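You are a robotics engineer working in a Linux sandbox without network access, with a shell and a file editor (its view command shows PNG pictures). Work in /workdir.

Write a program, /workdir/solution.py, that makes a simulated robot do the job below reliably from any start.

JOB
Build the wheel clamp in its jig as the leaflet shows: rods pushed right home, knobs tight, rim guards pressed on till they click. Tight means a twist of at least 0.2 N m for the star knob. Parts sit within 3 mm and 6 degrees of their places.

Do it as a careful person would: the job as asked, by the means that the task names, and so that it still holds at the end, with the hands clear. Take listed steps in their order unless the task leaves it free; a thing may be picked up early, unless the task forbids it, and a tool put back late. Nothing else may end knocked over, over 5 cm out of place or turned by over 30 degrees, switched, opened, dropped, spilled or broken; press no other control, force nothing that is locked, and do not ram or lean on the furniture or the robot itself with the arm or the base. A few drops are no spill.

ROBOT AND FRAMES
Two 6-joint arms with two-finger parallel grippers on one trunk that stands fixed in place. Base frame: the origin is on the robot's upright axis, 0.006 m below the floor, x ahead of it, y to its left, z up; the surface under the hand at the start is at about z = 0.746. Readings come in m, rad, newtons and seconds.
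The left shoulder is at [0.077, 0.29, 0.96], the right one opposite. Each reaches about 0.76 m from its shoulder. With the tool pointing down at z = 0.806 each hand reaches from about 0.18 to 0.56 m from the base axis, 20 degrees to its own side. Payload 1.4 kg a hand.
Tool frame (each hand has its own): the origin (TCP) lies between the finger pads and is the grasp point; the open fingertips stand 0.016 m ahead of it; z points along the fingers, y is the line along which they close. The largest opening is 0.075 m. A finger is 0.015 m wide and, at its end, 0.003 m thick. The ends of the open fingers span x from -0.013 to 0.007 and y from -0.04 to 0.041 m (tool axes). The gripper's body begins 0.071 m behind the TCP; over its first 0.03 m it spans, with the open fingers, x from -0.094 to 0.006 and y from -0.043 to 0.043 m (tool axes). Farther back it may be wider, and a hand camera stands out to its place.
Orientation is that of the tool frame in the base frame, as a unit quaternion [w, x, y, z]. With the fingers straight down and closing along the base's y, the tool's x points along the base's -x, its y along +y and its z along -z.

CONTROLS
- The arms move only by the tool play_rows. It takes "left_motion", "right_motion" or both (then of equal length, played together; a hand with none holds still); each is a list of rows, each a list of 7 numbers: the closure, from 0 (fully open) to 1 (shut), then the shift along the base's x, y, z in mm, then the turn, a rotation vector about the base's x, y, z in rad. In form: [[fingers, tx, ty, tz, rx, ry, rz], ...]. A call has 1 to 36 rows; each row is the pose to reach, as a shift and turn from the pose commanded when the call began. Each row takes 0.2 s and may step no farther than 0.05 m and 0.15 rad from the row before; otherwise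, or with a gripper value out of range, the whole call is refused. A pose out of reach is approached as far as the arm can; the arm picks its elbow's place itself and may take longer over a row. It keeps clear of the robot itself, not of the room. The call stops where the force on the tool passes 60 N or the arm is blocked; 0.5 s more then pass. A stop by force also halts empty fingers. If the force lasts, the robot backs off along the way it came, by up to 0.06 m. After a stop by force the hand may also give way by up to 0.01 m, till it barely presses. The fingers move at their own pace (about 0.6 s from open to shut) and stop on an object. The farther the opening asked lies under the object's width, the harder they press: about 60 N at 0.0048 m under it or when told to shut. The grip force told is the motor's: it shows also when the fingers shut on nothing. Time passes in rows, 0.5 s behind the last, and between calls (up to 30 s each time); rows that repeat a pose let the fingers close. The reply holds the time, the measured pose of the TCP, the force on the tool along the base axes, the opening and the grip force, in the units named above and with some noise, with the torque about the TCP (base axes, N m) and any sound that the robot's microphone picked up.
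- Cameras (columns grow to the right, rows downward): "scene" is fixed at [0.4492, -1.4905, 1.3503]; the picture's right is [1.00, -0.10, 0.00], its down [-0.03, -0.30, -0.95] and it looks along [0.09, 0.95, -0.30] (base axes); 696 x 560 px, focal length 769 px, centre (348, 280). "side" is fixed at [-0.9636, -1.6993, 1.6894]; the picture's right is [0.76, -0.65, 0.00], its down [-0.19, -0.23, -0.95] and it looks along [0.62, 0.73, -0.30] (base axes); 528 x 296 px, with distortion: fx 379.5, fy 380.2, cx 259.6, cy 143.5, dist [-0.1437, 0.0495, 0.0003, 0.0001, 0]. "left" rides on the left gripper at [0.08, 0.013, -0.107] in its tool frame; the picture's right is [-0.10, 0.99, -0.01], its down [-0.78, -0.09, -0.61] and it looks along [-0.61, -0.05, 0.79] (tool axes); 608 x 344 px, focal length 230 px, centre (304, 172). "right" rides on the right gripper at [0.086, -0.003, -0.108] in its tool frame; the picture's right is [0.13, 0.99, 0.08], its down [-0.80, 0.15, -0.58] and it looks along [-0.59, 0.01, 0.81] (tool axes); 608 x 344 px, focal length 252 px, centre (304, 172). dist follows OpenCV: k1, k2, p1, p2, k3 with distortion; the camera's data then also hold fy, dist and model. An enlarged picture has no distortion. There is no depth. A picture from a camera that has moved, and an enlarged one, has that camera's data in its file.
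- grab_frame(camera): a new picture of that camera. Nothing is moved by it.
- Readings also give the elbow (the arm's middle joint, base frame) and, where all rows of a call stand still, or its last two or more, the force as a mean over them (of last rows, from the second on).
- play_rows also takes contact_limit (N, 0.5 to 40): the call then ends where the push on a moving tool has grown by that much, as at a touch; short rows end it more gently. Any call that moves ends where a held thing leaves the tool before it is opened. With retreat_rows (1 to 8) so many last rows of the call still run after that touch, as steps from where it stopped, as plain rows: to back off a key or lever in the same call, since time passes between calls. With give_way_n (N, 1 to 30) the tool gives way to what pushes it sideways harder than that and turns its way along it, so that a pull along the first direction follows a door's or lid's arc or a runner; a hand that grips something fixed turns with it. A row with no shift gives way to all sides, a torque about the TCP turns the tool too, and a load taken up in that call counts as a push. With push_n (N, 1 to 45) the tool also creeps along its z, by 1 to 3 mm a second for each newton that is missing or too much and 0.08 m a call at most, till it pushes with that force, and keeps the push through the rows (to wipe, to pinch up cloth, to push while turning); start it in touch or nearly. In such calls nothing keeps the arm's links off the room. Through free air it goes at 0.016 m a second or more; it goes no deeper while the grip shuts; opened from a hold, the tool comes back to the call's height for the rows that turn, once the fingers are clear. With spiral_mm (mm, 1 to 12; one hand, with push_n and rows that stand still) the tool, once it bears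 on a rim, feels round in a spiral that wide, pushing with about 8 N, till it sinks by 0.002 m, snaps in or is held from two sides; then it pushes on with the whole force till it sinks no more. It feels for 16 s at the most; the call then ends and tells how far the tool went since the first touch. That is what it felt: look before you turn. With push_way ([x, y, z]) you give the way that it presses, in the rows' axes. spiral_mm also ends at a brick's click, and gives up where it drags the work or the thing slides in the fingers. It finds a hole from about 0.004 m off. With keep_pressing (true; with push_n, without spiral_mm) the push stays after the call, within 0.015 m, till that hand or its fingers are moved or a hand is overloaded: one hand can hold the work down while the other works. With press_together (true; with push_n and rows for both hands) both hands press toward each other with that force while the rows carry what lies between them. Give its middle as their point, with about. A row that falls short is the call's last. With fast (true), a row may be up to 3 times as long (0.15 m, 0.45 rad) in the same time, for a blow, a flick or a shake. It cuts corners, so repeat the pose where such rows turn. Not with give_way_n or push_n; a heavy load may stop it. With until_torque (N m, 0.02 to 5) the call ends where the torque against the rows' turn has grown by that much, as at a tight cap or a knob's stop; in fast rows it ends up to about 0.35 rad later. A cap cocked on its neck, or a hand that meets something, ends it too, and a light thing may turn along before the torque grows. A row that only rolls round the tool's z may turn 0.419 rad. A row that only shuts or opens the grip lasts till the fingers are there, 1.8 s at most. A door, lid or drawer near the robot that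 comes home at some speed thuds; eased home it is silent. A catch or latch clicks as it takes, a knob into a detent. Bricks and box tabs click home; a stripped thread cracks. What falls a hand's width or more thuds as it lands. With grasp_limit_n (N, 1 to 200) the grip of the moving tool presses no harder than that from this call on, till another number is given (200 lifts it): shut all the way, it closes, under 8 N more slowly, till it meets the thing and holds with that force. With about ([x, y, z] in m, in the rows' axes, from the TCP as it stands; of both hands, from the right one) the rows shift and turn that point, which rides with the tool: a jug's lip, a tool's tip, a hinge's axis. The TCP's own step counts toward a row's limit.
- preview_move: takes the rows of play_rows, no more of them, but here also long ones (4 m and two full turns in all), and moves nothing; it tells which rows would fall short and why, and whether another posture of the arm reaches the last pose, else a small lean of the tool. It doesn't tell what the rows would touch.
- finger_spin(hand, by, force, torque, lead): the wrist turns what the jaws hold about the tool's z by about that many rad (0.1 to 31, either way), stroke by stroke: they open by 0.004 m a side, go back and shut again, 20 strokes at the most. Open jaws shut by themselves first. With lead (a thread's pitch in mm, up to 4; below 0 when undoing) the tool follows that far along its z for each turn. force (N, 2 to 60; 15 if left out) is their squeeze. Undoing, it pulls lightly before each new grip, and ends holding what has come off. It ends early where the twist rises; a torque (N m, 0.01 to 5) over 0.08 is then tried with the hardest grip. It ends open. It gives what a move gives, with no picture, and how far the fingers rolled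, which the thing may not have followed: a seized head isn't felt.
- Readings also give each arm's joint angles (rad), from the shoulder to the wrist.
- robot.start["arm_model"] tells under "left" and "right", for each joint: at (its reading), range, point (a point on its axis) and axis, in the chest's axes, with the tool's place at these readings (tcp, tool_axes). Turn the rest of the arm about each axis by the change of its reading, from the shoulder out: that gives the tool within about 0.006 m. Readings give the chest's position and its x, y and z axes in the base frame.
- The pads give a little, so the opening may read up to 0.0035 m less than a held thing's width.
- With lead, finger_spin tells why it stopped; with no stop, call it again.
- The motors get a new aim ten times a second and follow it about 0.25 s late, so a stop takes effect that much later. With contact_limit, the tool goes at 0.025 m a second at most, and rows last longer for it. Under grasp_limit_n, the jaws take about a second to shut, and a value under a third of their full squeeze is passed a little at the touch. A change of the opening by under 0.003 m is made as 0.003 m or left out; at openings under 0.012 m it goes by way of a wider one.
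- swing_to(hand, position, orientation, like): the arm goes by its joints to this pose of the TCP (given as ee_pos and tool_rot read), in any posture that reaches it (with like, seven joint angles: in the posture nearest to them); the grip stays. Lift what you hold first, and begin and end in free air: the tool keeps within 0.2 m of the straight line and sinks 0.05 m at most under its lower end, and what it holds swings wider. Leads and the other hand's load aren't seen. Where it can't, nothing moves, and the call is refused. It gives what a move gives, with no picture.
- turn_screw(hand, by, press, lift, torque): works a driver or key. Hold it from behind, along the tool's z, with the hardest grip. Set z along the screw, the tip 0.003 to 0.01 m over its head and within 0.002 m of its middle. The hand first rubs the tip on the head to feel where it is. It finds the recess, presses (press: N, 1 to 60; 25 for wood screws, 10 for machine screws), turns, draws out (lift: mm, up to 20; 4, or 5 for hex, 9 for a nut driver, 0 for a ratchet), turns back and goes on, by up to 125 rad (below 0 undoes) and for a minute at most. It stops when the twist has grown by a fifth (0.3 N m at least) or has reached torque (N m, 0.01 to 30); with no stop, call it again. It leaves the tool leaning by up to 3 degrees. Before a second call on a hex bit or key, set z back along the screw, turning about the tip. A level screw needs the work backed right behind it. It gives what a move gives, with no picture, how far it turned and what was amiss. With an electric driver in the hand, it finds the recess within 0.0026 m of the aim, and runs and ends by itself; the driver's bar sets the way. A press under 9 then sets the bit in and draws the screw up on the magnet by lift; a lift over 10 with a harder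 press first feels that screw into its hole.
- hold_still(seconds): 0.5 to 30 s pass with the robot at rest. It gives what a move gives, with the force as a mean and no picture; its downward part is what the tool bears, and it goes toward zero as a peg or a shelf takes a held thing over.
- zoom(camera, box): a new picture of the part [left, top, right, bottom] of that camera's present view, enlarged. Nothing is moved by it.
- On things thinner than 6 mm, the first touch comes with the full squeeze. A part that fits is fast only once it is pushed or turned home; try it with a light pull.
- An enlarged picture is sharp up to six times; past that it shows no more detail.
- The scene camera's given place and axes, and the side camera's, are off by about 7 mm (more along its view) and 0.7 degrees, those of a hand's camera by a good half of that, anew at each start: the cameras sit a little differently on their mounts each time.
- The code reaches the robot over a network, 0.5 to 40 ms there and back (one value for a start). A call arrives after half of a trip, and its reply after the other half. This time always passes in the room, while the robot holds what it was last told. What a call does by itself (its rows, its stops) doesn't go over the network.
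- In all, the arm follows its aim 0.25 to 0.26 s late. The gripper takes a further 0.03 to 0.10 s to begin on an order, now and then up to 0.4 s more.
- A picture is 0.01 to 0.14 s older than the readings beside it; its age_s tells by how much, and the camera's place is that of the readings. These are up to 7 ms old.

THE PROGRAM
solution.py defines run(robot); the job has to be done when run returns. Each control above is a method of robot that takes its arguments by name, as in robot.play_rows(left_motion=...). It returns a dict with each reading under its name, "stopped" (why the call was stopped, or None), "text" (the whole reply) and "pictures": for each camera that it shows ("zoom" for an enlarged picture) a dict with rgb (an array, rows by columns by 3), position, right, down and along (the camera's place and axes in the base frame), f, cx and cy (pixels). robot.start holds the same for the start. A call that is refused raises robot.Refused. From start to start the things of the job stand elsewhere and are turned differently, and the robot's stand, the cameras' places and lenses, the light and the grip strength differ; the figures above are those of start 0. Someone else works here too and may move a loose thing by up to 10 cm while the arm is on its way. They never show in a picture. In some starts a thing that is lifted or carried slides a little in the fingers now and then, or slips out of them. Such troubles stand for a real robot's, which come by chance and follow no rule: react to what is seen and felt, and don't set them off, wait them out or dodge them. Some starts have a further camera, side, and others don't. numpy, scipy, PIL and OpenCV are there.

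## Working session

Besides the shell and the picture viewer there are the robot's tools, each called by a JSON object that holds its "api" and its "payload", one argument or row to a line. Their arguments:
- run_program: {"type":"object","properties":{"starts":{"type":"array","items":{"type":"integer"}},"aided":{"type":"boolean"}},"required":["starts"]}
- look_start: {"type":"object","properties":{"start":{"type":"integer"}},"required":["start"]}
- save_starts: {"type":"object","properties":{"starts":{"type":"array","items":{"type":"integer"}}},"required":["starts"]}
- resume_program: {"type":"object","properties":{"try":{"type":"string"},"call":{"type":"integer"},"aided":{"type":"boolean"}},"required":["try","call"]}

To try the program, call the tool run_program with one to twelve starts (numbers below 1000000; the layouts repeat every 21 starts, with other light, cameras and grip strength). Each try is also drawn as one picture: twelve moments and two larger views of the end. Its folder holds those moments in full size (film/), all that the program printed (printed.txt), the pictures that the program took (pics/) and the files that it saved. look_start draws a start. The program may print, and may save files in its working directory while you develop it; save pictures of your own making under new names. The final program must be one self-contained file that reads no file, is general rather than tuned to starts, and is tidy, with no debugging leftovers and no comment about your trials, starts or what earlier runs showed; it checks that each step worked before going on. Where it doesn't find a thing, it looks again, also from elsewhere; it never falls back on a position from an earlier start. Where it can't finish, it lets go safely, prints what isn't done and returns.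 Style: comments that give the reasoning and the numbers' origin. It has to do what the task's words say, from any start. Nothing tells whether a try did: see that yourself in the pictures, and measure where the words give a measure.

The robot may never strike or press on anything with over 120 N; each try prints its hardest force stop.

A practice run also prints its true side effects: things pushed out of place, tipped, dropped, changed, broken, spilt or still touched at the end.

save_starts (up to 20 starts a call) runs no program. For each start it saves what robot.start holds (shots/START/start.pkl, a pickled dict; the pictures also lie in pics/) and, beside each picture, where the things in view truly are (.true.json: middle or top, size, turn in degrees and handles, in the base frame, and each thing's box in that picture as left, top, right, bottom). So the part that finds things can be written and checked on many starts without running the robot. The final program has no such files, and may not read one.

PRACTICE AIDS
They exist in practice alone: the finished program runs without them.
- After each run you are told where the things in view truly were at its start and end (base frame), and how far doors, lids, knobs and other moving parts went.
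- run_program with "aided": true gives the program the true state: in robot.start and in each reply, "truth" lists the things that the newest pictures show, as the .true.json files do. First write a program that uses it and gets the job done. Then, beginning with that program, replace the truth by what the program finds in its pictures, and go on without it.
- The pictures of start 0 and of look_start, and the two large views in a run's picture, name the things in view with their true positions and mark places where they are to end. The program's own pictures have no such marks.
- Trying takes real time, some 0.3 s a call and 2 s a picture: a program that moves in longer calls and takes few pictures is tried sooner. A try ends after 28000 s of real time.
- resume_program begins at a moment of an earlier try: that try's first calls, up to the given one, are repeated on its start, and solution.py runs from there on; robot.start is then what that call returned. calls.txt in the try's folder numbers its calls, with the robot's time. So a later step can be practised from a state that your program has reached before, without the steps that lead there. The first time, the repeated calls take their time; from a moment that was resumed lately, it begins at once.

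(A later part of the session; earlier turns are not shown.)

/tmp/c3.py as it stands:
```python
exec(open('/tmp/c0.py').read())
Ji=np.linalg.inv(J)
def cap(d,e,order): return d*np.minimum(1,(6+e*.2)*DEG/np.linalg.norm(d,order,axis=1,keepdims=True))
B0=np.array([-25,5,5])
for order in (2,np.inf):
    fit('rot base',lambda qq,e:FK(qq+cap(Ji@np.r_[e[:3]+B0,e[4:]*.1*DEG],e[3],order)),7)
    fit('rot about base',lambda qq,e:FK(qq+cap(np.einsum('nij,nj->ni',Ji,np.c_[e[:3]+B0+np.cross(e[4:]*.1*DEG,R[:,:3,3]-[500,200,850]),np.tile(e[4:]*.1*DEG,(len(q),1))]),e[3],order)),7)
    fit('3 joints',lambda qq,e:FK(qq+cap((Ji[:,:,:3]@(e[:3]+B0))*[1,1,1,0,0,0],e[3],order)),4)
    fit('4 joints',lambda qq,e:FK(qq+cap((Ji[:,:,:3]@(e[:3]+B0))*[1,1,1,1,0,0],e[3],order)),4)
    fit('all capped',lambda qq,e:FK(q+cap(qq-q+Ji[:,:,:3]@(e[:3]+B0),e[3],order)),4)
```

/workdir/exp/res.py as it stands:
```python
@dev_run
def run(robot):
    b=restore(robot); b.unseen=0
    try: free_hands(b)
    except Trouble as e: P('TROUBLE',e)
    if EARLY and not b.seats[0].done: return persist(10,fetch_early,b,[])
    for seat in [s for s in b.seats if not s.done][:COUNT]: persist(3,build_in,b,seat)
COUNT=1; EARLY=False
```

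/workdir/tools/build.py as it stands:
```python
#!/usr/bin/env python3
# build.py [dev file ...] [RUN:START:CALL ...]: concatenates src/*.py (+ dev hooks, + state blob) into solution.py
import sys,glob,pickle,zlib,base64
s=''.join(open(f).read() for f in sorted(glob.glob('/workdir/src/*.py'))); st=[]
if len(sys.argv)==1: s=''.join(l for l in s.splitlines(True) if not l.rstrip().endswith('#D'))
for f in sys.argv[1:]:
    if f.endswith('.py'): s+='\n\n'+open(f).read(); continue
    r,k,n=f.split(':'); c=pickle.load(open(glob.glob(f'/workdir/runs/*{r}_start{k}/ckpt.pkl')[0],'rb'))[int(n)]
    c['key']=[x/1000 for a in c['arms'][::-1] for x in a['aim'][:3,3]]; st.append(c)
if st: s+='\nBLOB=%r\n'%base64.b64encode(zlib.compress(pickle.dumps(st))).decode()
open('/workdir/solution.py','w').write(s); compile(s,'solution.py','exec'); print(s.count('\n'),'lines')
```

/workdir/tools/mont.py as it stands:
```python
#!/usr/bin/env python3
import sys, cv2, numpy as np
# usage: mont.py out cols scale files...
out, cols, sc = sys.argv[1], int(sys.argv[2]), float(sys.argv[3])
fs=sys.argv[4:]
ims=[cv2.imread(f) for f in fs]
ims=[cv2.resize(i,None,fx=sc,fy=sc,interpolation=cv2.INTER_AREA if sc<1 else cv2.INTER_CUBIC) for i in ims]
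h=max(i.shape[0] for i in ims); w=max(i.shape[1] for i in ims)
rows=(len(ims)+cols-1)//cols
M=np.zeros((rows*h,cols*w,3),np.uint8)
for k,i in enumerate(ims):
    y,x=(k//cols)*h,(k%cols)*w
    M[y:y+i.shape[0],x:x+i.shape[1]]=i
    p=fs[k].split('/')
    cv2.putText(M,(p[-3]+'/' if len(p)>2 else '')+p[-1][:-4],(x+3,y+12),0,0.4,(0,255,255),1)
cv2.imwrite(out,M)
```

{"api": "resume_program", "payload": {
  "try": "052_start56",
  "call": 1120
}}

```text
start 56: the program ran to its end; ended at 2004 s after 136 calls; force stops 0; side effects: none; picture: runs/067_start56/film.png
truly, at the start (base frame, m): end bracket middle [0.527, 0.324, 0.751], turned -23.0 degrees; head carriage middle [0.314, 0.227, 0.758], turned -77.0 degrees; sliding bracket middle [0.412, 0.396, 0.758], turned 24.0 degrees; guide rod middle [0.238, 0.002, 0.743], turned 1.0 degrees; guide rod middle [0.352, -0.012, 0.743], turned 178.0 degrees; clamp claw middle [0.597, -0.341, 0.767], turned 52.0 degrees; clamp claw middle [0.637, -0.288, 0.767], turned 19.0 degrees; clamp claw middle [0.437, -0.212, 0.767], turned 59.0 degrees; clamp claw middle [0.517, -0.313, 0.767], turned -64.0 degrees; star knob middle [0.3, -0.438, 0.758], turned -140.0 degrees; star knob middle [0.448, -0.386, 0.751], turned 170.0 degrees; rim guard middle [0.284, -0.155, 0.745], turned -131.0 degrees; rim guard middle [0.245, -0.258, 0.745], turned 7.0 degrees; rim guard middle [0.367, -0.194, 0.745], turned -106.0 degrees; rim guard middle [0.4, -0.555, 0.745], turned -117.0 degrees
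truly, at the end (base frame, m): end bracket middle [0.458, 0.134, 0.783], turned -88.0 degrees; head carriage middle [0.462, 0.012, 0.79], turned -88.0 degrees; sliding bracket middle [0.466, -0.11, 0.79], turned 92.0 degrees; guide rod middle [0.425, -0.011, 0.782], turned 2.0 degrees; guide rod middle [0.5, -0.008, 0.782], turned -178.0 degrees; clamp claw middle [0.539, -0.107, 0.81], turned -64.0 degrees; clamp claw middle [0.393, -0.112, 0.81], turned 22.0 degrees; clamp claw middle [0.53, 0.135, 0.81], turned -48.0 degrees; clamp claw middle [0.385, 0.13, 0.81], turned -63.0 degrees; star knob middle [0.466, -0.11, 0.813], turned 99.0 degrees; star knob middle [0.462, 0.012, 0.813], turned -45.0 degrees; rim guard middle [0.53, 0.135, 0.841], turned -168.0 degrees; rim guard middle [0.245, -0.258, 0.745], turned 7.0 degrees; rim guard middle [0.367, -0.194, 0.745], turned -106.0 degrees; rim guard middle [0.498, 0.131, 0.809], turned -75.0 degrees; leaflet middle [0.704, -0.006, 0.869], turned -107.0 degrees
```

```bash
cd /workdir; for r in 064 065 066 067; do echo == $r; tools/lg $r 56 0 9999 "TROUBLE|seated|CKPT|move|tight|AGAIN|end;|Error|press" | tail -16; done
```

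```text
== 064
[2] move head carriage [310. 225. 756.] left 3.8 10 10 to head carriage
[30] TROUBLE the head carriage was let go for a test
[41] move head carriage [459. 12. 792.] right 4.0 25 25 to head carriage
[82] seated 0.50 [-0.25 0.12 1.03 -0.17 0.01 0.06] None
[82] CKPT head carriage
[82] end; cpu 6
== 065
[0] move star knob [446. -391. 749.] right 4.0 10 10 to star knob of the head carriage
[26] TROUBLE the star knob was let go for a test
[396] tight? 0.8561796923369228 -1.5833333333332869 None
[400] seated 0.58 [0.2 -0.33 0.07 -0.05 -0.53 56.81] None
[400] CKPT star knob of the head carriage
[400] end; cpu 48
== 066
[2] move clamp claw [333. 175. 766.] left 3.6 10 10 to far claw of the end bracket
[28] TROUBLE the clamp claw was let go for a test
[205] seated 0.46 [-1.3 0.08 0.75 -0.14 -1.3 -0.52] None
[205] CKPT far claw of the end bracket
[205] end; cpu 27
== 067
[2] move rim guard [397. -562. 744.] right 11.4 30 40 to [350. 0. 735.]
[23] move rim guard [347. -3. 746.] left 4.2 15 15 to rim guard on the far claw of the end bracket
[46] TROUBLE the rim guard was let go for a test
[56] move rim guard [281. -158. 744.] right 13.5 45 25 to [350. 0. 735.]
[78] move rim guard [345. 2. 746.] left 4.2 15 15 to rim guard on the far claw of the end bracket
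[130] press 10 [-4.2 0.8 10.1] False
[131] press 16 [3. -1.2 18.9] True
[136] seated 0.63 [-0.07 0.11 0.04 -0.1 -0.02 0. ] None
[136] CKPT rim guard on the far claw of the end bracket
[136] end; cpu 18
```

```bash
cd /workdir && tail -2 runs/067_start56/calls.txt; tools/lg 067 56 44 57; echo "COUNT=3" > exp/c3.py; python3 tools/build.py exp/hook.py exp/res.py exp/c3.py 067:56:136
```

```text
1255 2003.5 s play_rows
1256 2003.6 s zoom
[45] hold 0.63 207 [-0. -0.01 -0.02 0.03 -0.1 0.01] gap 16.4
[45] host 0.47 215 [-2.48 -1.87 1.98 -0.08 -0.59 -0.02] clamp
[45] miss across 0.12 along 0.50 [2.32 0.03 -0.45 0.18]
[46] TROUBLE the rim guard was let go for a test
[56] locate rim guard 0.60 270 [-0.71 0.26 1.74 0.49 0.09 0. ] dz 0.0 None
[56] move rim guard [281. -158. 744.] right 13.5 45 25 to [350. 0. 735.]
3216 lines
```

{"api": "resume_program", "payload": {
  "try": "067_start56",
  "call": 1256
}}

```text
start 56: the program ran to its end; ended at 2207 s after 124 calls; force stops 0; side effects: none; picture: runs/068_start56/film.png
truly, at the start (base frame, m): end bracket middle [0.527, 0.324, 0.751], turned -23.0 degrees; head carriage middle [0.314, 0.227, 0.758], turned -77.0 degrees; sliding bracket middle [0.412, 0.396, 0.758], turned 24.0 degrees; guide rod middle [0.238, 0.002, 0.743], turned 1.0 degrees; guide rod middle [0.352, -0.012, 0.743], turned 178.0 degrees; clamp claw middle [0.597, -0.341, 0.767], turned 52.0 degrees; clamp claw middle [0.637, -0.288, 0.767], turned 19.0 degrees; clamp claw middle [0.437, -0.212, 0.767], turned 59.0 degrees; clamp claw middle [0.517, -0.313, 0.767], turned -64.0 degrees; star knob middle [0.3, -0.438, 0.758], turned -140.0 degrees; star knob middle [0.448, -0.386, 0.751], turned 170.0 degrees; rim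 guard middle [0.284, -0.155, 0.745], turned -131.0 degrees; rim guard middle [0.245, -0.258, 0.745], turned 7.0 degrees; rim guard middle [0.367, -0.194, 0.745], turned -106.0 degrees; rim guard middle [0.4, -0.555, 0.745], turned -117.0 degrees
truly, at the end (base frame, m): end bracket middle [0.458, 0.134, 0.783], turned -88.0 degrees; head carriage middle [0.462, 0.012, 0.79], turned -88.0 degrees; sliding bracket middle [0.466, -0.11, 0.79], turned 92.0 degrees; guide rod middle [0.425, -0.011, 0.782], turned 2.0 degrees; guide rod middle [0.5, -0.008, 0.782], turned -178.0 degrees; clamp claw middle [0.539, -0.107, 0.81], turned -64.0 degrees; clamp claw middle [0.394, -0.112, 0.81], turned 22.0 degrees; clamp claw middle [0.53, 0.135, 0.81], turned -48.0 degrees; clamp claw middle [0.385, 0.13, 0.81], turned -63.0 degrees; star knob middle [0.466, -0.11, 0.813], turned 99.0 degrees; star knob middle [0.462, 0.012, 0.813], turned -45.0 degrees; rim guard middle [0.53, 0.135, 0.841], turned -168.0 degrees; rim guard middle [0.385, 0.13, 0.841], turned 170.0 degrees; rim guard middle [0.539, -0.107, 0.841], turned -94.0 degrees; rim guard middle [0.394, -0.112, 0.841], turned 7.0 degrees; leaflet middle [0.704, -0.006, 0.869], turned -107.0 degrees
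```

```bash
cd /workdir; tools/lg 068 56 0 9999 "TROUBLE|seated|CKPT|move|tight|AGAIN|end;|Error" | tail -26
```

```text
[0] move rim guard [363. -198. 744.] right 9.7 40 50 to rim guard on the far claw of the sliding bracket
[32] seated 0.66 [-0.51 -0.25 1.24 -0.09 -0.5 0.41] None
[32] CKPT rim guard on the far claw of the sliding bracket
[32] move rim guard [241. -261. 744.] right 23.1 21 70 to rim guard on the near claw of the end bracket
[66] seated 0.57 [0.56 -0.08 0.59 0.12 -0.42 0.43] None
[66] CKPT rim guard on the near claw of the end bracket
[66] move rim guard [495. 128. 809.] left 15.2 40 30 to [327. 258. 744.]
[86] move rim guard [328. 254. 744.] right 8.3 45 45 to rim guard on the near claw of the sliding bracket
[124] seated 0.64 [0.11 -0.26 1. 0.24 0.31 -0.16] None
[124] CKPT rim guard on the near claw of the sliding bracket
[124] end; cpu 63
```

```bash
cd /workdir && python3 tools/build.py && grep -nE "#D|\bP\(|ckpt|terr\(|\.log\b|traceback|pickle|open\(" solution.py; python3 -m pyflakes solution.py 2>/dev/null | head; cp solution.py final_b.py
```

```text
3101 lines
839:    return np.log(np.maximum(rgb, 0) + 8) @ np.float32([-0.5, 1, -0.5])
1590:        r, g, b = cv2.split(np.log(cv2.GaussianBlur(view.rgb, (0, 0), 0.8).astype(np.float32) + 8))
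```

{"api": "run_program", "payload": {
  "starts": [74,75,76,77,78,79]
}}

```text
start 74: the program ran to its end; ended at 1964 s after 1318 calls; force stops 0; side effects: none; picture: runs/069_start74/film.png
truly, at the start (base frame, m): end bracket middle [0.734, 0.126, 0.757], turned 102.0 degrees; head carriage middle [0.46, 0.256, 0.764], turned -33.0 degrees; sliding bracket middle [0.736, 0.271, 0.764], turned -108.0 degrees; guide rod middle [0.351, -0.042, 0.748], turned -4.0 degrees; guide rod middle [0.428, -0.056, 0.762], turned -5.0 degrees; clamp claw middle [0.432, -0.281, 0.773], turned -167.0 degrees; clamp claw middle [0.463, -0.092, 0.773], turned 165.0 degrees; clamp claw middle [0.5, -0.329, 0.773], turned 21.0 degrees; clamp claw middle [0.364, -0.249, 0.773], turned -175.0 degrees; star knob middle [0.597, -0.385, 0.757], turned 7.0 degrees; star knob middle [0.547, -0.558, 0.757], turned -85.0 degrees; rim guard middle [0.336, -0.291, 0.751], turned 119.0 degrees; rim guard middle [0.367, -0.413, 0.759], turned 111.0 degrees; rim guard middle [0.36, -0.476, 0.759], turned -157.0 degrees; rim guard middle [0.316, -0.56, 0.751], turned 155.0 degrees
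truly, at the end (base frame, m): end bracket middle [0.583, 0.06, 0.789], turned -95.0 degrees; head carriage middle [0.571, -0.065, 0.796], turned -95.0 degrees; sliding bracket middle [0.559, -0.188, 0.796], turned -96.0 degrees; guide rod middle [0.531, -0.082, 0.789], turned -5.0 degrees; guide rod middle [0.607, -0.092, 0.789], turned -5.0 degrees; clamp claw middle [0.486, -0.181, 0.817], turned -170.0 degrees; clamp claw middle [0.657, 0.052, 0.817], turned 158.0 degrees; clamp claw middle [0.633, -0.195, 0.817], turned 95.0 degrees; clamp claw middle [0.509, 0.065, 0.817], turned -170.0 degrees; star knob middle [0.571, -0.065, 0.82], turned 5.0 degrees; star knob middle [0.559, -0.188, 0.82], turned -40.0 degrees; rim guard middle [0.633, -0.195, 0.848], turned -95.0 degrees; rim guard middle [0.486, -0.181, 0.848], turned -119.0 degrees; rim guard middle [0.657, 0.052, 0.848], turned 106.0 degrees; rim guard middle [0.509, 0.065, 0.848], turned -74.0 degrees
Trying again: the head carriage is gone from its place
The clamp is built.

start 75: the program ran to its end; ended at 1989 s after 1265 calls; force stops 0; side effects: none; picture: runs/069_start75/film.png
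truly, at the start (base frame, m): end bracket middle [0.345, 0.506, 0.746], turned -114.0 degrees; head carriage middle [0.242, 0.305, 0.753], turned -21.0 degrees; sliding bracket middle [0.443, 0.295, 0.753], turned -112.0 degrees; guide rod middle [0.26, 0.036, 0.751], turned 7.0 degrees; guide rod middle [0.308, 0.041, 0.751], turned 7.0 degrees; clamp claw middle [0.475, -0.341, 0.763], turned 96.0 degrees; clamp claw middle [0.497, -0.144, 0.763], turned 16.0 degrees; clamp claw middle [0.533, -0.313, 0.763], turned 29.0 degrees; clamp claw middle [0.427, -0.407, 0.763], turned 1.0 degrees; star knob middle [0.594, -0.286, 0.746], turned -27.0 degrees; star knob middle [0.727, -0.286, 0.746], turned -81.0 degrees; rim guard middle [0.381, -0.165, 0.74], turned -106.0 degrees; rim guard middle [0.3, -0.349, 0.75], turned -101.0 degrees; rim guard middle [0.267, -0.331, 0.74], turned -150.0 degrees; rim guard middle [0.352, -0.515, 0.74], turned 73.0 degrees; leaflet middle [0.729, 0.042, 0.863], turned -82.0 degrees
truly, at the end (base frame, m): end bracket middle [0.434, 0.189, 0.779], turned -83.0 degrees; head carriage middle [0.449, 0.063, 0.786], turned -84.0 degrees; sliding bracket middle [0.463, -0.061, 0.786], turned -83.0 degrees; guide rod middle [0.413, 0.037, 0.778], turned 7.0 degrees; guide rod middle [0.49, 0.046, 0.778], turned -173.0 degrees; clamp claw middle [0.36, 0.177, 0.807], turned 74.0 degrees; clamp claw middle [0.388, -0.07, 0.807], turned 36.0 degrees; clamp claw middle [0.537, -0.053, 0.807], turned 131.0 degrees; star knob middle [0.449, 0.063, 0.809], turned 133.0 degrees; star knob middle [0.463, -0.061, 0.809], turned -147.0 degrees; rim guard middle [0.388, -0.07, 0.838], turned -163.0 degrees; rim guard middle [0.537, -0.053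, 0.838], turned 125.0 degrees; rim guard middle [0.36, 0.177, 0.838], turned -137.0 degrees
Trying again: the right arm did not get there (stopped in row 4 (right hand): the held thing left the tool; the commanded pose is now the measured one)
Trying again: the right arm did not get there (stopped in row 7 (right hand): the held thing left the tool; the commanded pose is now the measured one)
The clamp is built.

start 76: the program ran to its end; ended at 2294 s after 1413 calls; force stops 0; side effects: none; picture: runs/069_start76/film.png
truly, at the start (base frame, m): end bracket middle [0.521, 0.319, 0.756], turned 36.0 degrees; head carriage middle [0.32, 0.354, 0.763], turned 36.0 degrees; sliding bracket middle [0.354, 0.492, 0.763], turned 62.0 degrees; guide rod middle [0.213, 0.057, 0.748], turned 2.0 degrees; guide rod middle [0.327, -0.015, 0.748], turned -5.0 degrees; clamp claw middle [0.357, -0.242, 0.772], turned -123.0 degrees; clamp claw middle [0.572, 0.014, 0.772], turned -96.0 degrees; clamp claw middle [0.41, -0.197, 0.772], turned 11.0 degrees; clamp claw middle [0.422, -0.306, 0.772], turned -64.0 degrees; star knob middle [0.507, -0.132, 0.756], turned 17.0 degrees; star knob middle [0.524, -0.21, 0.756], turned -17.0 degrees; rim guard middle [0.276, -0.155, 0.75], turned 26.0 degrees; rim guard middle [0.252, -0.253, 0.759], turned -107.0 degrees; rim guard middle [0.237, -0.364, 0.758], turned 168.0 degrees; rim guard middle [0.286, -0.478, 0.75], turned 40.0 degrees
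truly, at the end (base frame, m): end bracket middle [0.432, 0.177, 0.788], turned -91.0 degrees; head carriage middle [0.43, 0.055, 0.794], turned 89.0 degrees; sliding bracket middle [0.427, -0.067, 0.794], turned 88.0 degrees; guide rod middle [0.392, 0.034, 0.787], turned -1.0 degrees; guide rod middle [0.466, 0.033, 0.787], turned 179.0 degrees; clamp claw middle [0.5, -0.069, 0.815], turned 148.0 degrees; clamp claw middle [0.504, 0.175, 0.815], turned -93.0 degrees; clamp claw middle [0.355, -0.065, 0.815], turned 101.0 degrees; clamp claw middle [0.359, 0.176, 0.815], turned -3.0 degrees; star knob middle [0.427, -0.067, 0.817], turned -152.0 degrees; star knob middle [0.43, 0.055, 0.817], turned 148.0 degrees; rim guard middle [0.359, 0.176, 0.845], turned 86.0 degrees; rim guard middle [0.504, 0.175, 0.845], turned 20.0 degrees; rim guard middle [0.355, -0.065, 0.845], turned -117.0 degrees; rim guard middle [0.5, -0.069, 0.845], turned -157.0 degrees
Trying again: the end bracket is gone from its place
Trying again: the clamp claw is not between the fingers
Trying again: the clamp claw is gone from its place
The clamp is built.

start 77: the program ran to its end; ended at 1969 s after 1262 calls; force stops 0; side effects: none; picture: runs/069_start77/film.png
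truly, at the start (base frame, m): end bracket middle [0.527, 0.324, 0.751], turned -23.0 degrees; head carriage middle [0.314, 0.227, 0.758], turned -77.0 degrees; sliding bracket middle [0.412, 0.396, 0.758], turned 24.0 degrees; guide rod middle [0.238, 0.002, 0.743], turned 1.0 degrees; guide rod middle [0.353, -0.012, 0.743], turned 178.0 degrees; clamp claw middle [0.597, -0.341, 0.767], turned 52.0 degrees; clamp claw middle [0.637, -0.288, 0.767], turned 19.0 degrees; clamp claw middle [0.437, -0.212, 0.767], turned 59.0 degrees; clamp claw middle [0.517, -0.313, 0.767], turned -64.0 degrees; star knob middle [0.3, -0.438, 0.758], turned -140.0 degrees; star knob middle [0.448, -0.386, 0.751], turned 170.0 degrees; rim guard middle [0.284, -0.155, 0.745], turned -131.0 degrees; rim guard middle [0.245, -0.258, 0.745], turned 7.0 degrees; rim guard middle [0.367, -0.194, 0.745], turned -106.0 degrees; rim guard middle [0.4, -0.555, 0.745], turned -117.0 degrees
truly, at the end (base frame, m): end bracket middle [0.458, 0.134, 0.783], turned -88.0 degrees; head carriage middle [0.462, 0.012, 0.79], turned -88.0 degrees; sliding bracket middle [0.466, -0.11, 0.79], turned 92.0 degrees; guide rod middle [0.425, -0.011, 0.782], turned 2.0 degrees; guide rod middle [0.5, -0.008, 0.782], turned -178.0 degrees; clamp claw middle [0.385, 0.131, 0.81], turned 81.0 degrees; clamp claw middle [0.393, -0.112, 0.81], turned 24.0 degrees; clamp claw middle [0.531, 0.136, 0.81], turned -132.0 degrees; clamp claw middle [0.54, -0.107, 0.81], turned -158.0 degrees; star knob middle [0.466, -0.11, 0.813], turned 99.0 degrees; star knob middle [0.462, 0.012, 0.813], turned 14.0 degrees; rim guard middle [0.385, 0.131, 0.841], turned 161.0 degrees; rim guard middle [0.393, -0.112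, 0.841], turned 132.0 degrees; rim guard middle [0.54, -0.107, 0.841], turned -95.0 degrees; rim guard middle [0.531, 0.136, 0.841], turned -139.0 degrees
The clamp is built.

start 78: the program ran to its end; ended at 2874 s after 1753 calls; force stops 0; side effects: none; picture: runs/069_start78/film.png
truly, at the start (base frame, m): end bracket middle [0.531, 0.459, 0.761], turned -106.0 degrees; head carriage middle [0.425, 0.235, 0.767], turned -63.0 degrees; sliding bracket middle [0.667, 0.256, 0.767], turned 16.0 degrees; guide rod middle [0.46, -0.003, 0.752], turned 177.0 degrees; guide rod middle [0.417, -0.001, 0.765], turned 179.0 degrees; clamp claw middle [0.506, -0.064, 0.784], turned 37.0 degrees; clamp claw middle [0.685, -0.014, 0.777], turned -56.0 degrees; clamp claw middle [0.668, -0.234, 0.777], turned 71.0 degrees; clamp claw middle [0.373, -0.339, 0.784], turned 130.0 degrees; star knob middle [0.502, -0.268, 0.76], turned -34.0 degrees; star knob middle [0.603, -0.288, 0.76], turned 131.0 degrees; rim guard middle [0.405, -0.187, 0.754], turned 166.0 degrees; rim guard middle [0.357, -0.222, 0.754], turned -54.0 degrees; rim guard middle [0.35, -0.388, 0.762], turned 167.0 degrees; rim guard middle [0.359, -0.579, 0.754], turned 110.0 degrees
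truly, at the end (base frame, m): end bracket middle [0.561, 0.126, 0.793], turned -90.0 degrees; head carriage middle [0.56, 0.002, 0.799], turned -91.0 degrees; sliding bracket middle [0.558, -0.12, 0.799], turned 89.0 degrees; guide rod middle [0.522, -0.018, 0.792], turned 179.0 degrees; guide rod middle [0.597, -0.02, 0.792], turned -1.0 degrees; clamp claw middle [0.485, -0.118, 0.82], turned -91.0 degrees; clamp claw middle [0.488, 0.125, 0.82], turned -32.0 degrees; clamp claw middle [0.631, -0.121, 0.82], turned 75.0 degrees; clamp claw middle [0.635, 0.124, 0.82], turned -104.0 degrees; star knob middle [0.56, 0.002, 0.822], turned 105.0 degrees; star knob middle [0.558, -0.12, 0.822], turned -75.0 degrees; rim guard middle [0.488, 0.125, 0.85], turned -118.0 degrees; rim guard middle [0.485, -0.118, 0.85], turned 160.0 degrees; rim guard middle [0.635, 0.124, 0.85], turned -40.0 degrees; rim guard middle [0.631, -0.121, 0.85], turned -102.0 degrees
Trying again: the clamp claw did not stay where it was put
Trying again: the clamp claw is not between the fingers
Trying again: the clamp claw did not stay where it was put
Trying again: the clamp claw is gone from its place
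Trying again: the clamp claw is gone from its place
Trying again: the clamp claw did not stay where it was put
Trying again: the rim guard is gone from its place
The clamp is built.

start 79: the program ran to its end; ended at 1999 s after 1348 calls; force stops 0; side effects: none; picture: runs/069_start79/film.png
truly, at the start (base frame, m): end bracket middle [0.69, 0.275, 0.745], turned 115.0 degrees; head carriage middle [0.402, 0.263, 0.752], turned 16.0 degrees; sliding bracket middle [0.569, 0.173, 0.752], turned 78.0 degrees; guide rod middle [0.3, 0.027, 0.737], turned 173.0 degrees; guide rod middle [0.403, -0.033, 0.737], turned 172.0 degrees; clamp claw middle [0.488, -0.415, 0.761], turned -168.0 degrees; clamp claw middle [0.539, -0.499, 0.761], turned 163.0 degrees; clamp claw middle [0.357, -0.265, 0.761], turned 153.0 degrees; clamp claw middle [0.33, -0.219, 0.761], turned -89.0 degrees; star knob middle [0.758, -0.387, 0.745], turned -74.0 degrees; star knob middle [0.472, -0.457, 0.745], turned -20.0 degrees; rim guard middle [0.289, -0.288, 0.739], turned -136.0 degrees; rim guard middle [0.322, -0.394, 0.747], turned -75.0 degrees; rim guard middle [0.323, -0.346, 0.749], turned -86.0 degrees; rim guard middle [0.279, -0.588, 0.739], turned 175.0 degrees
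truly, at the end (base frame, m): end bracket middle [0.525, 0.065, 0.777], turned -94.0 degrees; head carriage middle [0.516, -0.057, 0.784], turned 86.0 degrees; sliding bracket middle [0.507, -0.178, 0.784], turned 86.0 degrees; guide rod middle [0.477, -0.076, 0.776], turned -4.0 degrees; guide rod middle [0.551, -0.08, 0.776], turned 176.0 degrees; clamp claw middle [0.579, -0.183, 0.804], turned -130.0 degrees; clamp claw middle [0.597, 0.059, 0.804], turned -128.0 degrees; clamp claw middle [0.434, -0.173, 0.804], turned 147.0 degrees; clamp claw middle [0.452, 0.068, 0.804], turned -100.0 degrees; star knob middle [0.507, -0.178, 0.806], turned -31.0 degrees; star knob middle [0.516, -0.057, 0.806], turned 20.0 degrees; rim guard middle [0.452, 0.068, 0.834], turned 169.0 degrees; rim guard middle [0.434, -0.173, 0.834], turned 164.0 degrees; rim guard middle [0.597, 0.059, 0.834], turned -99.0 degrees; rim guard middle [0.579, -0.183, 0.834], turned -96.0 degrees
The clamp is built.
```

View /workdir/runs/069_start75/film.png

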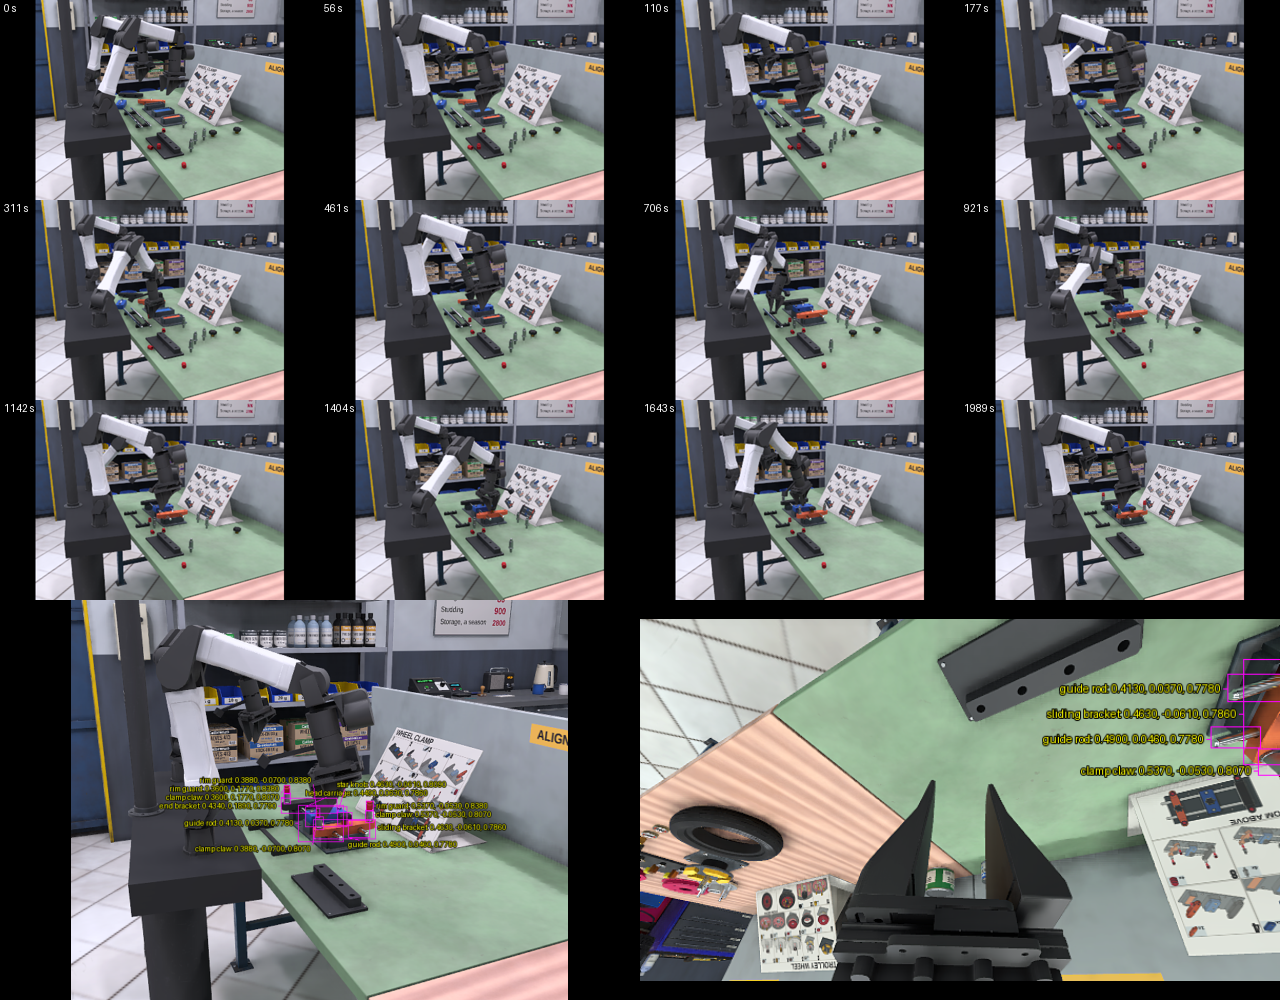

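```bash
cd /workdir; f=""; for s in 74 75 76 77 78 79; do f="$f $(ls runs/069_start$s/pics/*.png | awk -F/ '{print $4+0, $0}' | sort -n | tail -2 | cut -d' ' -f2 | tr '\n' ' ')"; done; python3 tools/mont.py v/a.png 4 0.5 $f
```

```text
(no output)
```

View /workdir/v/a.png

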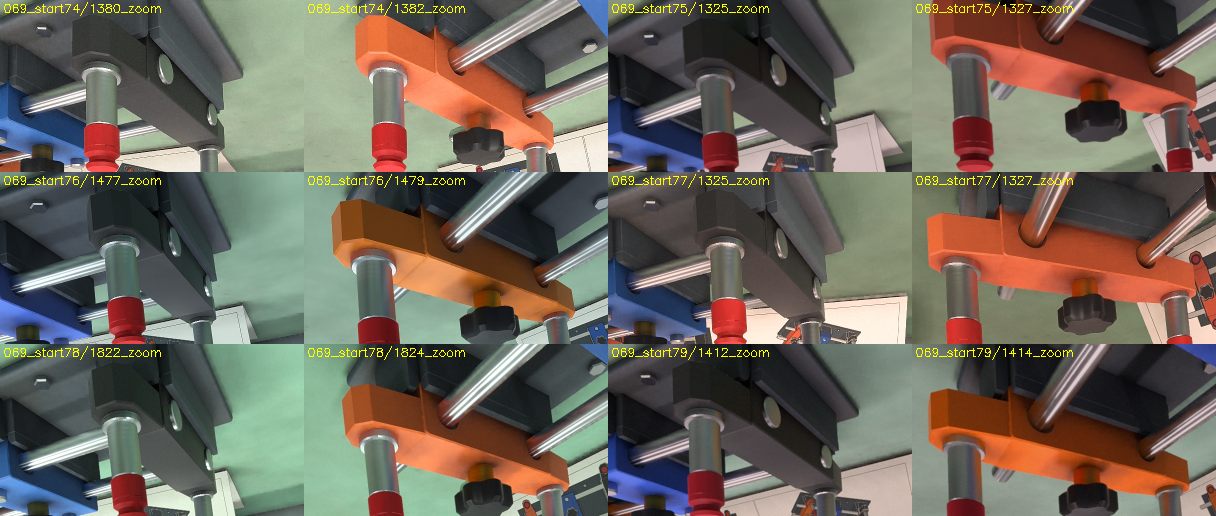

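```bash
cd /workdir && cat > /tmp/g.py <<'EOF'
import json,glob,numpy as np,cv2,sys
run=sys.argv[1]; p=np.array(list(map(float,sys.argv[2:5])))
out=[]
for f in sorted(glob.glob(f'runs/{run}/pics/*.json'),key=lambda f:int(f.split('/')[-1].split('_')[0])):
    d=json.load(open(f))
    if 'position' not in d: continue
    v=p-np.array(d['position']); z=v@d['along']
    if z<=0.02: continue
    x,y=d['f']*(v@d['right'])/z+d['cx'],d['f']*(v@d['down'])/z+d['cy']
    if 10<x<598 and 10<y<334: out.append((f[:-5]+'.png',int(x),int(y)))
ims=[]
for f,x,y in out[-4:]:
    im=cv2.imread(f); cv2.drawMarker(im,(x,y),(0,255,255),0,14,1); cv2.putText(im,f.split('/')[-1],(5,18),0,.6,(0,255,255)); ims.append(cv2.resize(im,(425,240)))
cv2.imwrite('v/a.png',np.vstack([np.hstack(ims[:2]),np.hstack(ims[2:])]))
EOF
python3 /tmp/g.py 069_start75 0.509 0.196 0.838
```

```text
(no output)
```

View /workdir/v/a.png

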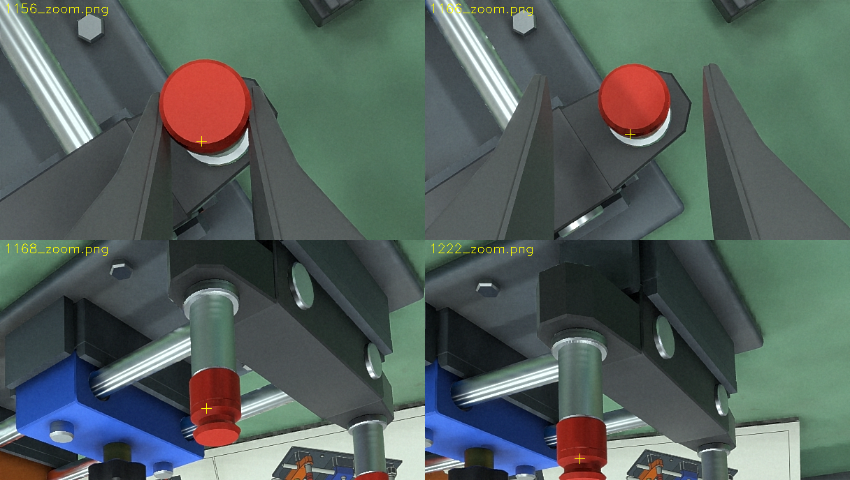

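{"api": "run_program", "payload": {
  "starts": [80,81,82,83,84,85]
}}

```text
start 80: the program ran to its end; ended at 1855 s after 1237 calls; force stops 0; side effects: none; picture: runs/070_start80/film.png
truly, at the start (base frame, m): end bracket middle [0.617, 0.36, 0.747], turned -119.0 degrees; head carriage middle [0.382, 0.421, 0.754], turned 25.0 degrees; sliding bracket middle [0.421, 0.208, 0.754], turned -88.0 degrees; guide rod middle [0.415, -0.055, 0.739], turned 173.0 degrees; guide rod middle [0.371, -0.016, 0.752], turned 173.0 degrees; clamp claw middle [0.446, -0.467, 0.763], turned 127.0 degrees; clamp claw middle [0.318, -0.223, 0.763], turned -101.0 degrees; clamp claw middle [0.598, -0.2, 0.763], turned 57.0 degrees; clamp claw middle [0.408, -0.341, 0.763], turned 126.0 degrees; star knob middle [0.622, -0.141, 0.747], turned 16.0 degrees; star knob middle [0.559, -0.382, 0.747], turned -38.0 degrees; rim guard middle [0.286, -0.323, 0.751], turned -113.0 degrees; rim guard middle [0.246, -0.362, 0.741], turned 70.0 degrees; rim guard middle [0.357, -0.529, 0.741], turned 103.0 degrees; rim guard middle [0.389, -0.416, 0.741], turned 137.0 degrees
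truly, at the end (base frame, m): end bracket middle [0.529, 0.104, 0.779], turned -96.0 degrees; head carriage middle [0.515, -0.018, 0.786], turned -97.0 degrees; sliding bracket middle [0.501, -0.14, 0.786], turned -97.0 degrees; guide rod middle [0.475, -0.035, 0.778], turned 173.0 degrees; guide rod middle [0.55, -0.044, 0.778], turned 173.0 degrees; clamp claw middle [0.456, 0.111, 0.806], turned 123.0 degrees; clamp claw middle [0.428, -0.132, 0.806], turned -98.0 degrees; clamp claw middle [0.574, -0.148, 0.806], turned 64.0 degrees; clamp claw middle [0.602, 0.095, 0.806], turned 120.0 degrees; star knob middle [0.515, -0.018, 0.809], turned -54.0 degrees; star knob middle [0.501, -0.14, 0.809], turned 32.0 degrees; rim guard middle [0.602, 0.095, 0.837], turned -110.0 degrees; rim guard middle [0.428, -0.132, 0.837], turned -91.0 degrees; rim guard middle [0.574, -0.148, 0.837], turned 151.0 degrees; rim guard middle [0.456, 0.111, 0.837], turned 177.0 degrees
Trying again: the rim guard is gone from its place
The clamp is built.

start 81: the program ran to its end; ended at 1814 s after 1130 calls; force stops 0; side effects: none; picture: runs/070_start81/film.png
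truly, at the start (base frame, m): end bracket middle [0.443, 0.393, 0.75], turned 95.0 degrees; head carriage middle [0.513, 0.478, 0.757], turned -76.0 degrees; sliding bracket middle [0.346, 0.637, 0.757], turned -108.0 degrees; guide rod middle [0.315, 0.187, 0.755], turned -174.0 degrees; guide rod middle [0.363, 0.192, 0.755], turned -174.0 degrees; clamp claw middle [0.566, -0.223, 0.766], turned 54.0 degrees; clamp claw middle [0.593, -0.023, 0.766], turned 107.0 degrees; clamp claw middle [0.494, -0.163, 0.766], turned 26.0 degrees; clamp claw middle [0.705, -0.102, 0.766], turned 38.0 degrees; star knob middle [0.361, -0.121, 0.757], turned -49.0 degrees; star knob middle [0.62, -0.131, 0.749], turned 8.0 degrees; rim guard middle [0.395, 0.004, 0.744], turned 102.0 degrees; rim guard middle [0.631, 0.106, 0.746], turned -106.0 degrees; rim guard middle [0.319, -0.196, 0.744], turned 128.0 degrees; rim guard middle [0.35, -0.238, 0.751], turned -41.0 degrees
truly, at the end (base frame, m): end bracket middle [0.492, 0.337, 0.783], turned -85.0 degrees; head carriage middle [0.504, 0.211, 0.789], turned -85.0 degrees; sliding bracket middle [0.517, 0.087, 0.789], turned -85.0 degrees; guide rod middle [0.545, 0.194, 0.782], turned 6.0 degrees; guide rod middle [0.468, 0.186, 0.782], turned -174.0 degrees; clamp claw middle [0.442, 0.08, 0.81], turned -157.0 degrees; clamp claw middle [0.566, 0.342, 0.81], turned 34.0 degrees; clamp claw middle [0.417, 0.328, 0.81], turned 33.0 degrees; clamp claw middle [0.591, 0.095, 0.81], turned 50.0 degrees; star knob middle [0.504, 0.211, 0.813], turned 154.0 degrees; star knob middle [0.517, 0.087, 0.813], turned -116.0 degrees; rim guard middle [0.591, 0.095, 0.841], turned 105.0 degrees; rim guard middle [0.566, 0.342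, 0.841], turned -101.0 degrees; rim guard middle [0.417, 0.328, 0.841], turned 122.0 degrees; rim guard middle [0.442, 0.08, 0.841], turned 164.0 degrees
Trying again: the head carriage is gone from its place
Trying again: the clamp claw is gone from its place
The clamp is built.

start 82: the program ran to its end; ended at 1728 s after 1133 calls; force stops 0; side effects: none; picture: runs/070_start82/film.png
truly, at the start (base frame, m): end bracket middle [0.491, 0.375, 0.747], turned -74.0 degrees; head carriage middle [0.416, 0.209, 0.754], turned -1.0 degrees; sliding bracket middle [0.625, 0.172, 0.754], turned 59.0 degrees; guide rod middle [0.29, -0.043, 0.739], turned 172.0 degrees; guide rod middle [0.397, -0.058, 0.739], turned 172.0 degrees; clamp claw middle [0.613, -0.222, 0.763], turned -162.0 degrees; clamp claw middle [0.326, -0.228, 0.763], turned -1.0 degrees; clamp claw middle [0.508, -0.321, 0.763], turned -60.0 degrees; clamp claw middle [0.438, -0.481, 0.763], turned -55.0 degrees; star knob middle [0.6, -0.311, 0.747], turned -151.0 degrees; star knob middle [0.729, -0.408, 0.747], turned 2.0 degrees; rim guard middle [0.268, -0.256, 0.741], turned -22.0 degrees; rim guard middle [0.305, -0.371, 0.749], turned 58.0 degrees; rim guard middle [0.239, -0.469, 0.741], turned 156.0 degrees; rim guard middle [0.343, -0.586, 0.741], turned 145.0 degrees
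truly, at the end (base frame, m): end bracket middle [0.522, 0.034, 0.779], turned -96.0 degrees; head carriage middle [0.509, -0.087, 0.785], turned 83.0 degrees; sliding bracket middle [0.495, -0.207, 0.785], turned -96.0 degrees; guide rod middle [0.469, -0.104, 0.778], turned 174.0 degrees; guide rod middle [0.543, -0.112, 0.778], turned 174.0 degrees; clamp claw middle [0.423, -0.199, 0.805], turned -156.0 degrees; clamp claw middle [0.567, -0.215, 0.805], turned -96.0 degrees; clamp claw middle [0.45, 0.04, 0.805], turned -32.0 degrees; clamp claw middle [0.593, 0.025, 0.805], turned -85.0 degrees; star knob middle [0.509, -0.087, 0.808], turned 104.0 degrees; star knob middle [0.495, -0.207, 0.808], turned -136.0 degrees; rim guard middle [0.423, -0.199, 0.836], turned 137.0 degrees; rim guard middle [0.45, 0.04, 0.836], turned -143.0 degrees; rim guard middle [0.593, 0.025, 0.836], turned -77.0 degrees; rim guard middle [0.567, -0.215, 0.836], turned -95.0 degrees
Trying again: the left arm did not get there (stopped in row 6 (left hand): the held thing left the tool; the commanded pose is now the measured one)
The clamp is built.

start 83: the program ran to its end; ended at 1834 s after 1161 calls; force stops 0; side effects: none; picture: runs/070_start83/film.png
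truly, at the start (base frame, m): end bracket middle [0.502, 0.25, 0.75], turned -127.0 degrees; head carriage middle [0.233, 0.261, 0.757], turned -164.0 degrees; sliding bracket middle [0.485, 0.357, 0.757], turned -75.0 degrees; guide rod middle [0.258, -0.039, 0.755], turned -176.0 degrees; guide rod middle [0.306, -0.035, 0.755], turned -176.0 degrees; clamp claw middle [0.61, -0.386, 0.766], turned 5.0 degrees; clamp claw middle [0.444, -0.268, 0.766], turned 21.0 degrees; clamp claw middle [0.229, -0.207, 0.766], turned 35.0 degrees; clamp claw middle [0.463, -0.213, 0.766], turned 62.0 degrees; star knob middle [0.522, -0.262, 0.749], turned -32.0 degrees; star knob middle [0.422, -0.338, 0.749], turned 100.0 degrees; rim guard middle [0.3, -0.294, 0.751], turned -20.0 degrees; rim guard middle [0.302, -0.37, 0.753], turned -60.0 degrees; rim guard middle [0.232, -0.317, 0.744], turned -137.0 degrees; rim guard middle [0.311, -0.581, 0.744], turned 33.0 degrees
truly, at the end (base frame, m): end bracket middle [0.439, 0.106, 0.783], turned -86.0 degrees; head carriage middle [0.448, -0.021, 0.79], turned 94.0 degrees; sliding bracket middle [0.456, -0.146, 0.79], turned -86.0 degrees; guide rod middle [0.411, -0.045, 0.782], turned 4.0 degrees; guide rod middle [0.488, -0.04, 0.782], turned 4.0 degrees; clamp claw middle [0.381, -0.151, 0.81], turned 6.0 degrees; clamp claw middle [0.514, 0.11, 0.81], turned 82.0 degrees; clamp claw middle [0.531, -0.141, 0.81], turned 43.0 degrees; star knob middle [0.448, -0.021, 0.813], turned 141.0 degrees; star knob middle [0.456, -0.146, 0.813], turned -89.0 degrees; rim guard middle [0.514, 0.11, 0.842], turned -117.0 degrees; rim guard middle [0.381, -0.151, 0.842], turned 116.0 degrees; rim guard middle [0.531, -0.141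, 0.842], turned 151.0 degrees
Trying again: the rim guard is gone from its place
The clamp is built.

start 84: the program ran to its end; ended at 1861 s after 1166 calls; force stops 0; side effects: none; picture: runs/070_start84/film.png
truly, at the start (base frame, m): end bracket middle [0.624, 0.329, 0.761], turned 100.0 degrees; head carriage middle [0.361, 0.375, 0.767], turned -129.0 degrees; sliding bracket middle [0.468, 0.47, 0.767], turned 1.0 degrees; guide rod middle [0.321, 0.015, 0.752], turned -178.0 degrees; guide rod middle [0.424, 0.062, 0.752], turned -175.0 degrees; clamp claw middle [0.492, -0.306, 0.776], turned -147.0 degrees; clamp claw middle [0.569, -0.329, 0.776], turned 156.0 degrees; clamp claw middle [0.707, -0.271, 0.776], turned 81.0 degrees; clamp claw middle [0.638, -0.112, 0.776], turned 62.0 degrees; star knob middle [0.568, -0.154, 0.76], turned -154.0 degrees; star knob middle [0.721, -0.175, 0.76], turned -150.0 degrees; rim guard middle [0.479, -0.156, 0.755], turned 150.0 degrees; rim guard middle [0.325, -0.253, 0.755], turned -50.0 degrees; rim guard middle [0.422, -0.455, 0.755], turned 158.0 degrees; rim guard middle [0.407, -0.4, 0.762], turned 31.0 degrees
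truly, at the end (base frame, m): end bracket middle [0.534, 0.201, 0.792], turned -86.0 degrees; head carriage middle [0.542, 0.079, 0.799], turned -86.0 degrees; sliding bracket middle [0.55, -0.042, 0.799], turned -86.0 degrees; guide rod middle [0.58, 0.06, 0.791], turned 4.0 degrees; guide rod middle [0.506, 0.055, 0.791], turned -176.0 degrees; clamp claw middle [0.462, 0.194, 0.819], turned -113.0 degrees; clamp claw middle [0.607, 0.204, 0.819], turned -156.0 degrees; clamp claw middle [0.478, -0.047, 0.819], turned 80.0 degrees; clamp claw middle [0.622, -0.037, 0.819], turned 55.0 degrees; star knob middle [0.542, 0.079, 0.821], turned -148.0 degrees; star knob middle [0.55, -0.042, 0.821], turned -157.0 degrees; rim guard middle [0.607, 0.204, 0.849], turned 107.0 degrees; rim guard middle [0.462, 0.194, 0.849], turned 166.0 degrees; rim guard middle [0.622, -0.037, 0.849], turned -92.0 degrees; rim guard middle [0.478, -0.047, 0.849], turned 143.0 degrees
The clamp is built.

start 85: the program ran to its end; ended at 1482 s after 904 calls; force stops 0; side effects: none; picture: runs/070_start85/film.png
truly, at the start (base frame, m): end bracket middle [0.699, 0.428, 0.753], turned 97.0 degrees; head carriage middle [0.501, 0.58, 0.76], turned -75.0 degrees; sliding bracket middle [0.648, 0.597, 0.76], turned -31.0 degrees; guide rod middle [0.378, 0.202, 0.757], turned 175.0 degrees; guide rod middle [0.428, 0.198, 0.757], turned 175.0 degrees; clamp claw middle [0.461, 0.126, 0.77], turned -68.0 degrees; clamp claw middle [0.514, -0.215, 0.77], turned 114.0 degrees; clamp claw middle [0.49, -0.051, 0.77], turned -16.0 degrees; clamp claw middle [0.687, -0.219, 0.77], turned -6.0 degrees; star knob middle [0.729, 0.008, 0.752], turned -172.0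 degrees; star knob middle [0.615, -0.188, 0.752], turned 137.0 degrees; rim guard middle [0.343, -0.008, 0.746], turned -115.0 degrees; rim guard middle [0.348, -0.141, 0.756], turned -103.0 degrees; rim guard middle [0.413, -0.299, 0.746], turned -109.0 degrees; rim guard middle [0.366, -0.336, 0.746], turned 6.0 degrees
truly, at the end (base frame, m): end bracket middle [0.581, 0.322, 0.787], turned -95.0 degrees; head carriage middle [0.57, 0.19, 0.794], turned -96.0 degrees; sliding bracket middle [0.559, 0.061, 0.794], turned -95.0 degrees; guide rod middle [0.608, 0.165, 0.786], turned -5.0 degrees; guide rod middle [0.528, 0.172, 0.786], turned 175.0 degrees; clamp claw middle [0.461, 0.126, 0.77], turned -68.0 degrees; clamp claw middle [0.382, -0.396, 0.77], turned 102.0 degrees; clamp claw middle [0.449, 0.003, 0.77], turned -18.0 degrees; clamp claw middle [0.687, -0.219, 0.77], turned -6.0 degrees; star knob middle [0.716, -0.023, 0.751], turned -144.0 degrees; star knob middle [0.57, 0.19, 0.818], turned 129.0 degrees; rim guard middle [0.343, -0.008, 0.746], turned -115.0 degrees; rim guard middle [0.348, -0.141, 0.756], turned -103.0 degrees; rim guard middle [0.413, -0.299, 0.746], turned -109.0 degrees; rim guard middle [0.366, -0.336, 0.746], turned 6.0 degrees
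Trying again: the right arm did not get there (stopped in row 11 (right hand): the held thing left the tool; the commanded pose is now the measured one)
Trying again: the star knob is gone from its place
Trying again: the star knob lies where no grip serves
Trying again: the star knob lies where no grip serves
Trying again: the star knob lies where no grip serves
Trying again: the star knob lies where no grip serves
Trying again: the star knob lies where no grip serves
Trying again: the star knob lies where no grip serves
Trying again: the sliding bracket sits wrongly
Trying again: the star knob lies where no grip serves
Trying again: the star knob lies where no grip serves
Trying again: the star knob lies where no grip serves
Trying again: the star knob lies where no grip serves
Trying again: the star knob lies where no grip serves
Trying again: the star knob lies where no grip serves
Trying again: the star knob lies where no grip serves
Stopped: the star knob lies where no grip serves. Not done: star knob of the sliding bracket, far claw of the end bracket, far claw of the sliding bracket, near claw of the end bracket, near claw of the sliding bracket, rim guard on the far claw of the end bracket, rim guard on the far claw of the sliding bracket, rim guard on the near claw of the end bracket, rim guard on the near claw of the sliding bracket.
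```

```bash
cd /workdir && python3 /tmp/g.py 070_start83 0.364 0.100 0.835 && cp v/a.png v/b.png; cat > /tmp/h.py <<'EOF'
import json,glob,numpy as np,cv2,sys
run=sys.argv[1]; p=np.array(list(map(float,sys.argv[2:5])))
out=[]
for f in sorted(glob.glob(f'runs/{run}/pics/*zoom.json'),key=lambda f:int(f.split('/')[-1].split('_')[0])):
    d=json.load(open(f))
    v=p-np.array(d['position']); z=v@d['along']
    if z<=0.02: continue
    x,y=d['f']*(v@d['right'])/z+d['cx'],d['f']*(v@d['down'])/z+d['cy']
    if 100<x<508 and 0<y<344: out.append(f.split('/')[-1].split('_')[0])
print(' '.join(out))
EOF
python3 /tmp/h.py 070_start85 0.72 -0.008 0.752
```

```text
007 025 033 043 046 048 051 054 160 186 190 198 202 206 208 210 212 216 218 220 222 226 228 230 232 236 238 240 242 246 248 250 252 256 258 260 264 268 270 272 290 297 354 355 357 359 361 363 365 367 393 394 396 398 400 402 404 406 416 419 424 426 428 436 440 443 447 450 461 470 473 477 485 493 502 505 507 511 513 514 516 519 529 546 551 554 556 597 646 668 711 727 894 896 899 901 903 907 910 912 914 918 921 923 925 927 931 933 935 937 940 942 944 946 949 951 953 955 958 960 962
```

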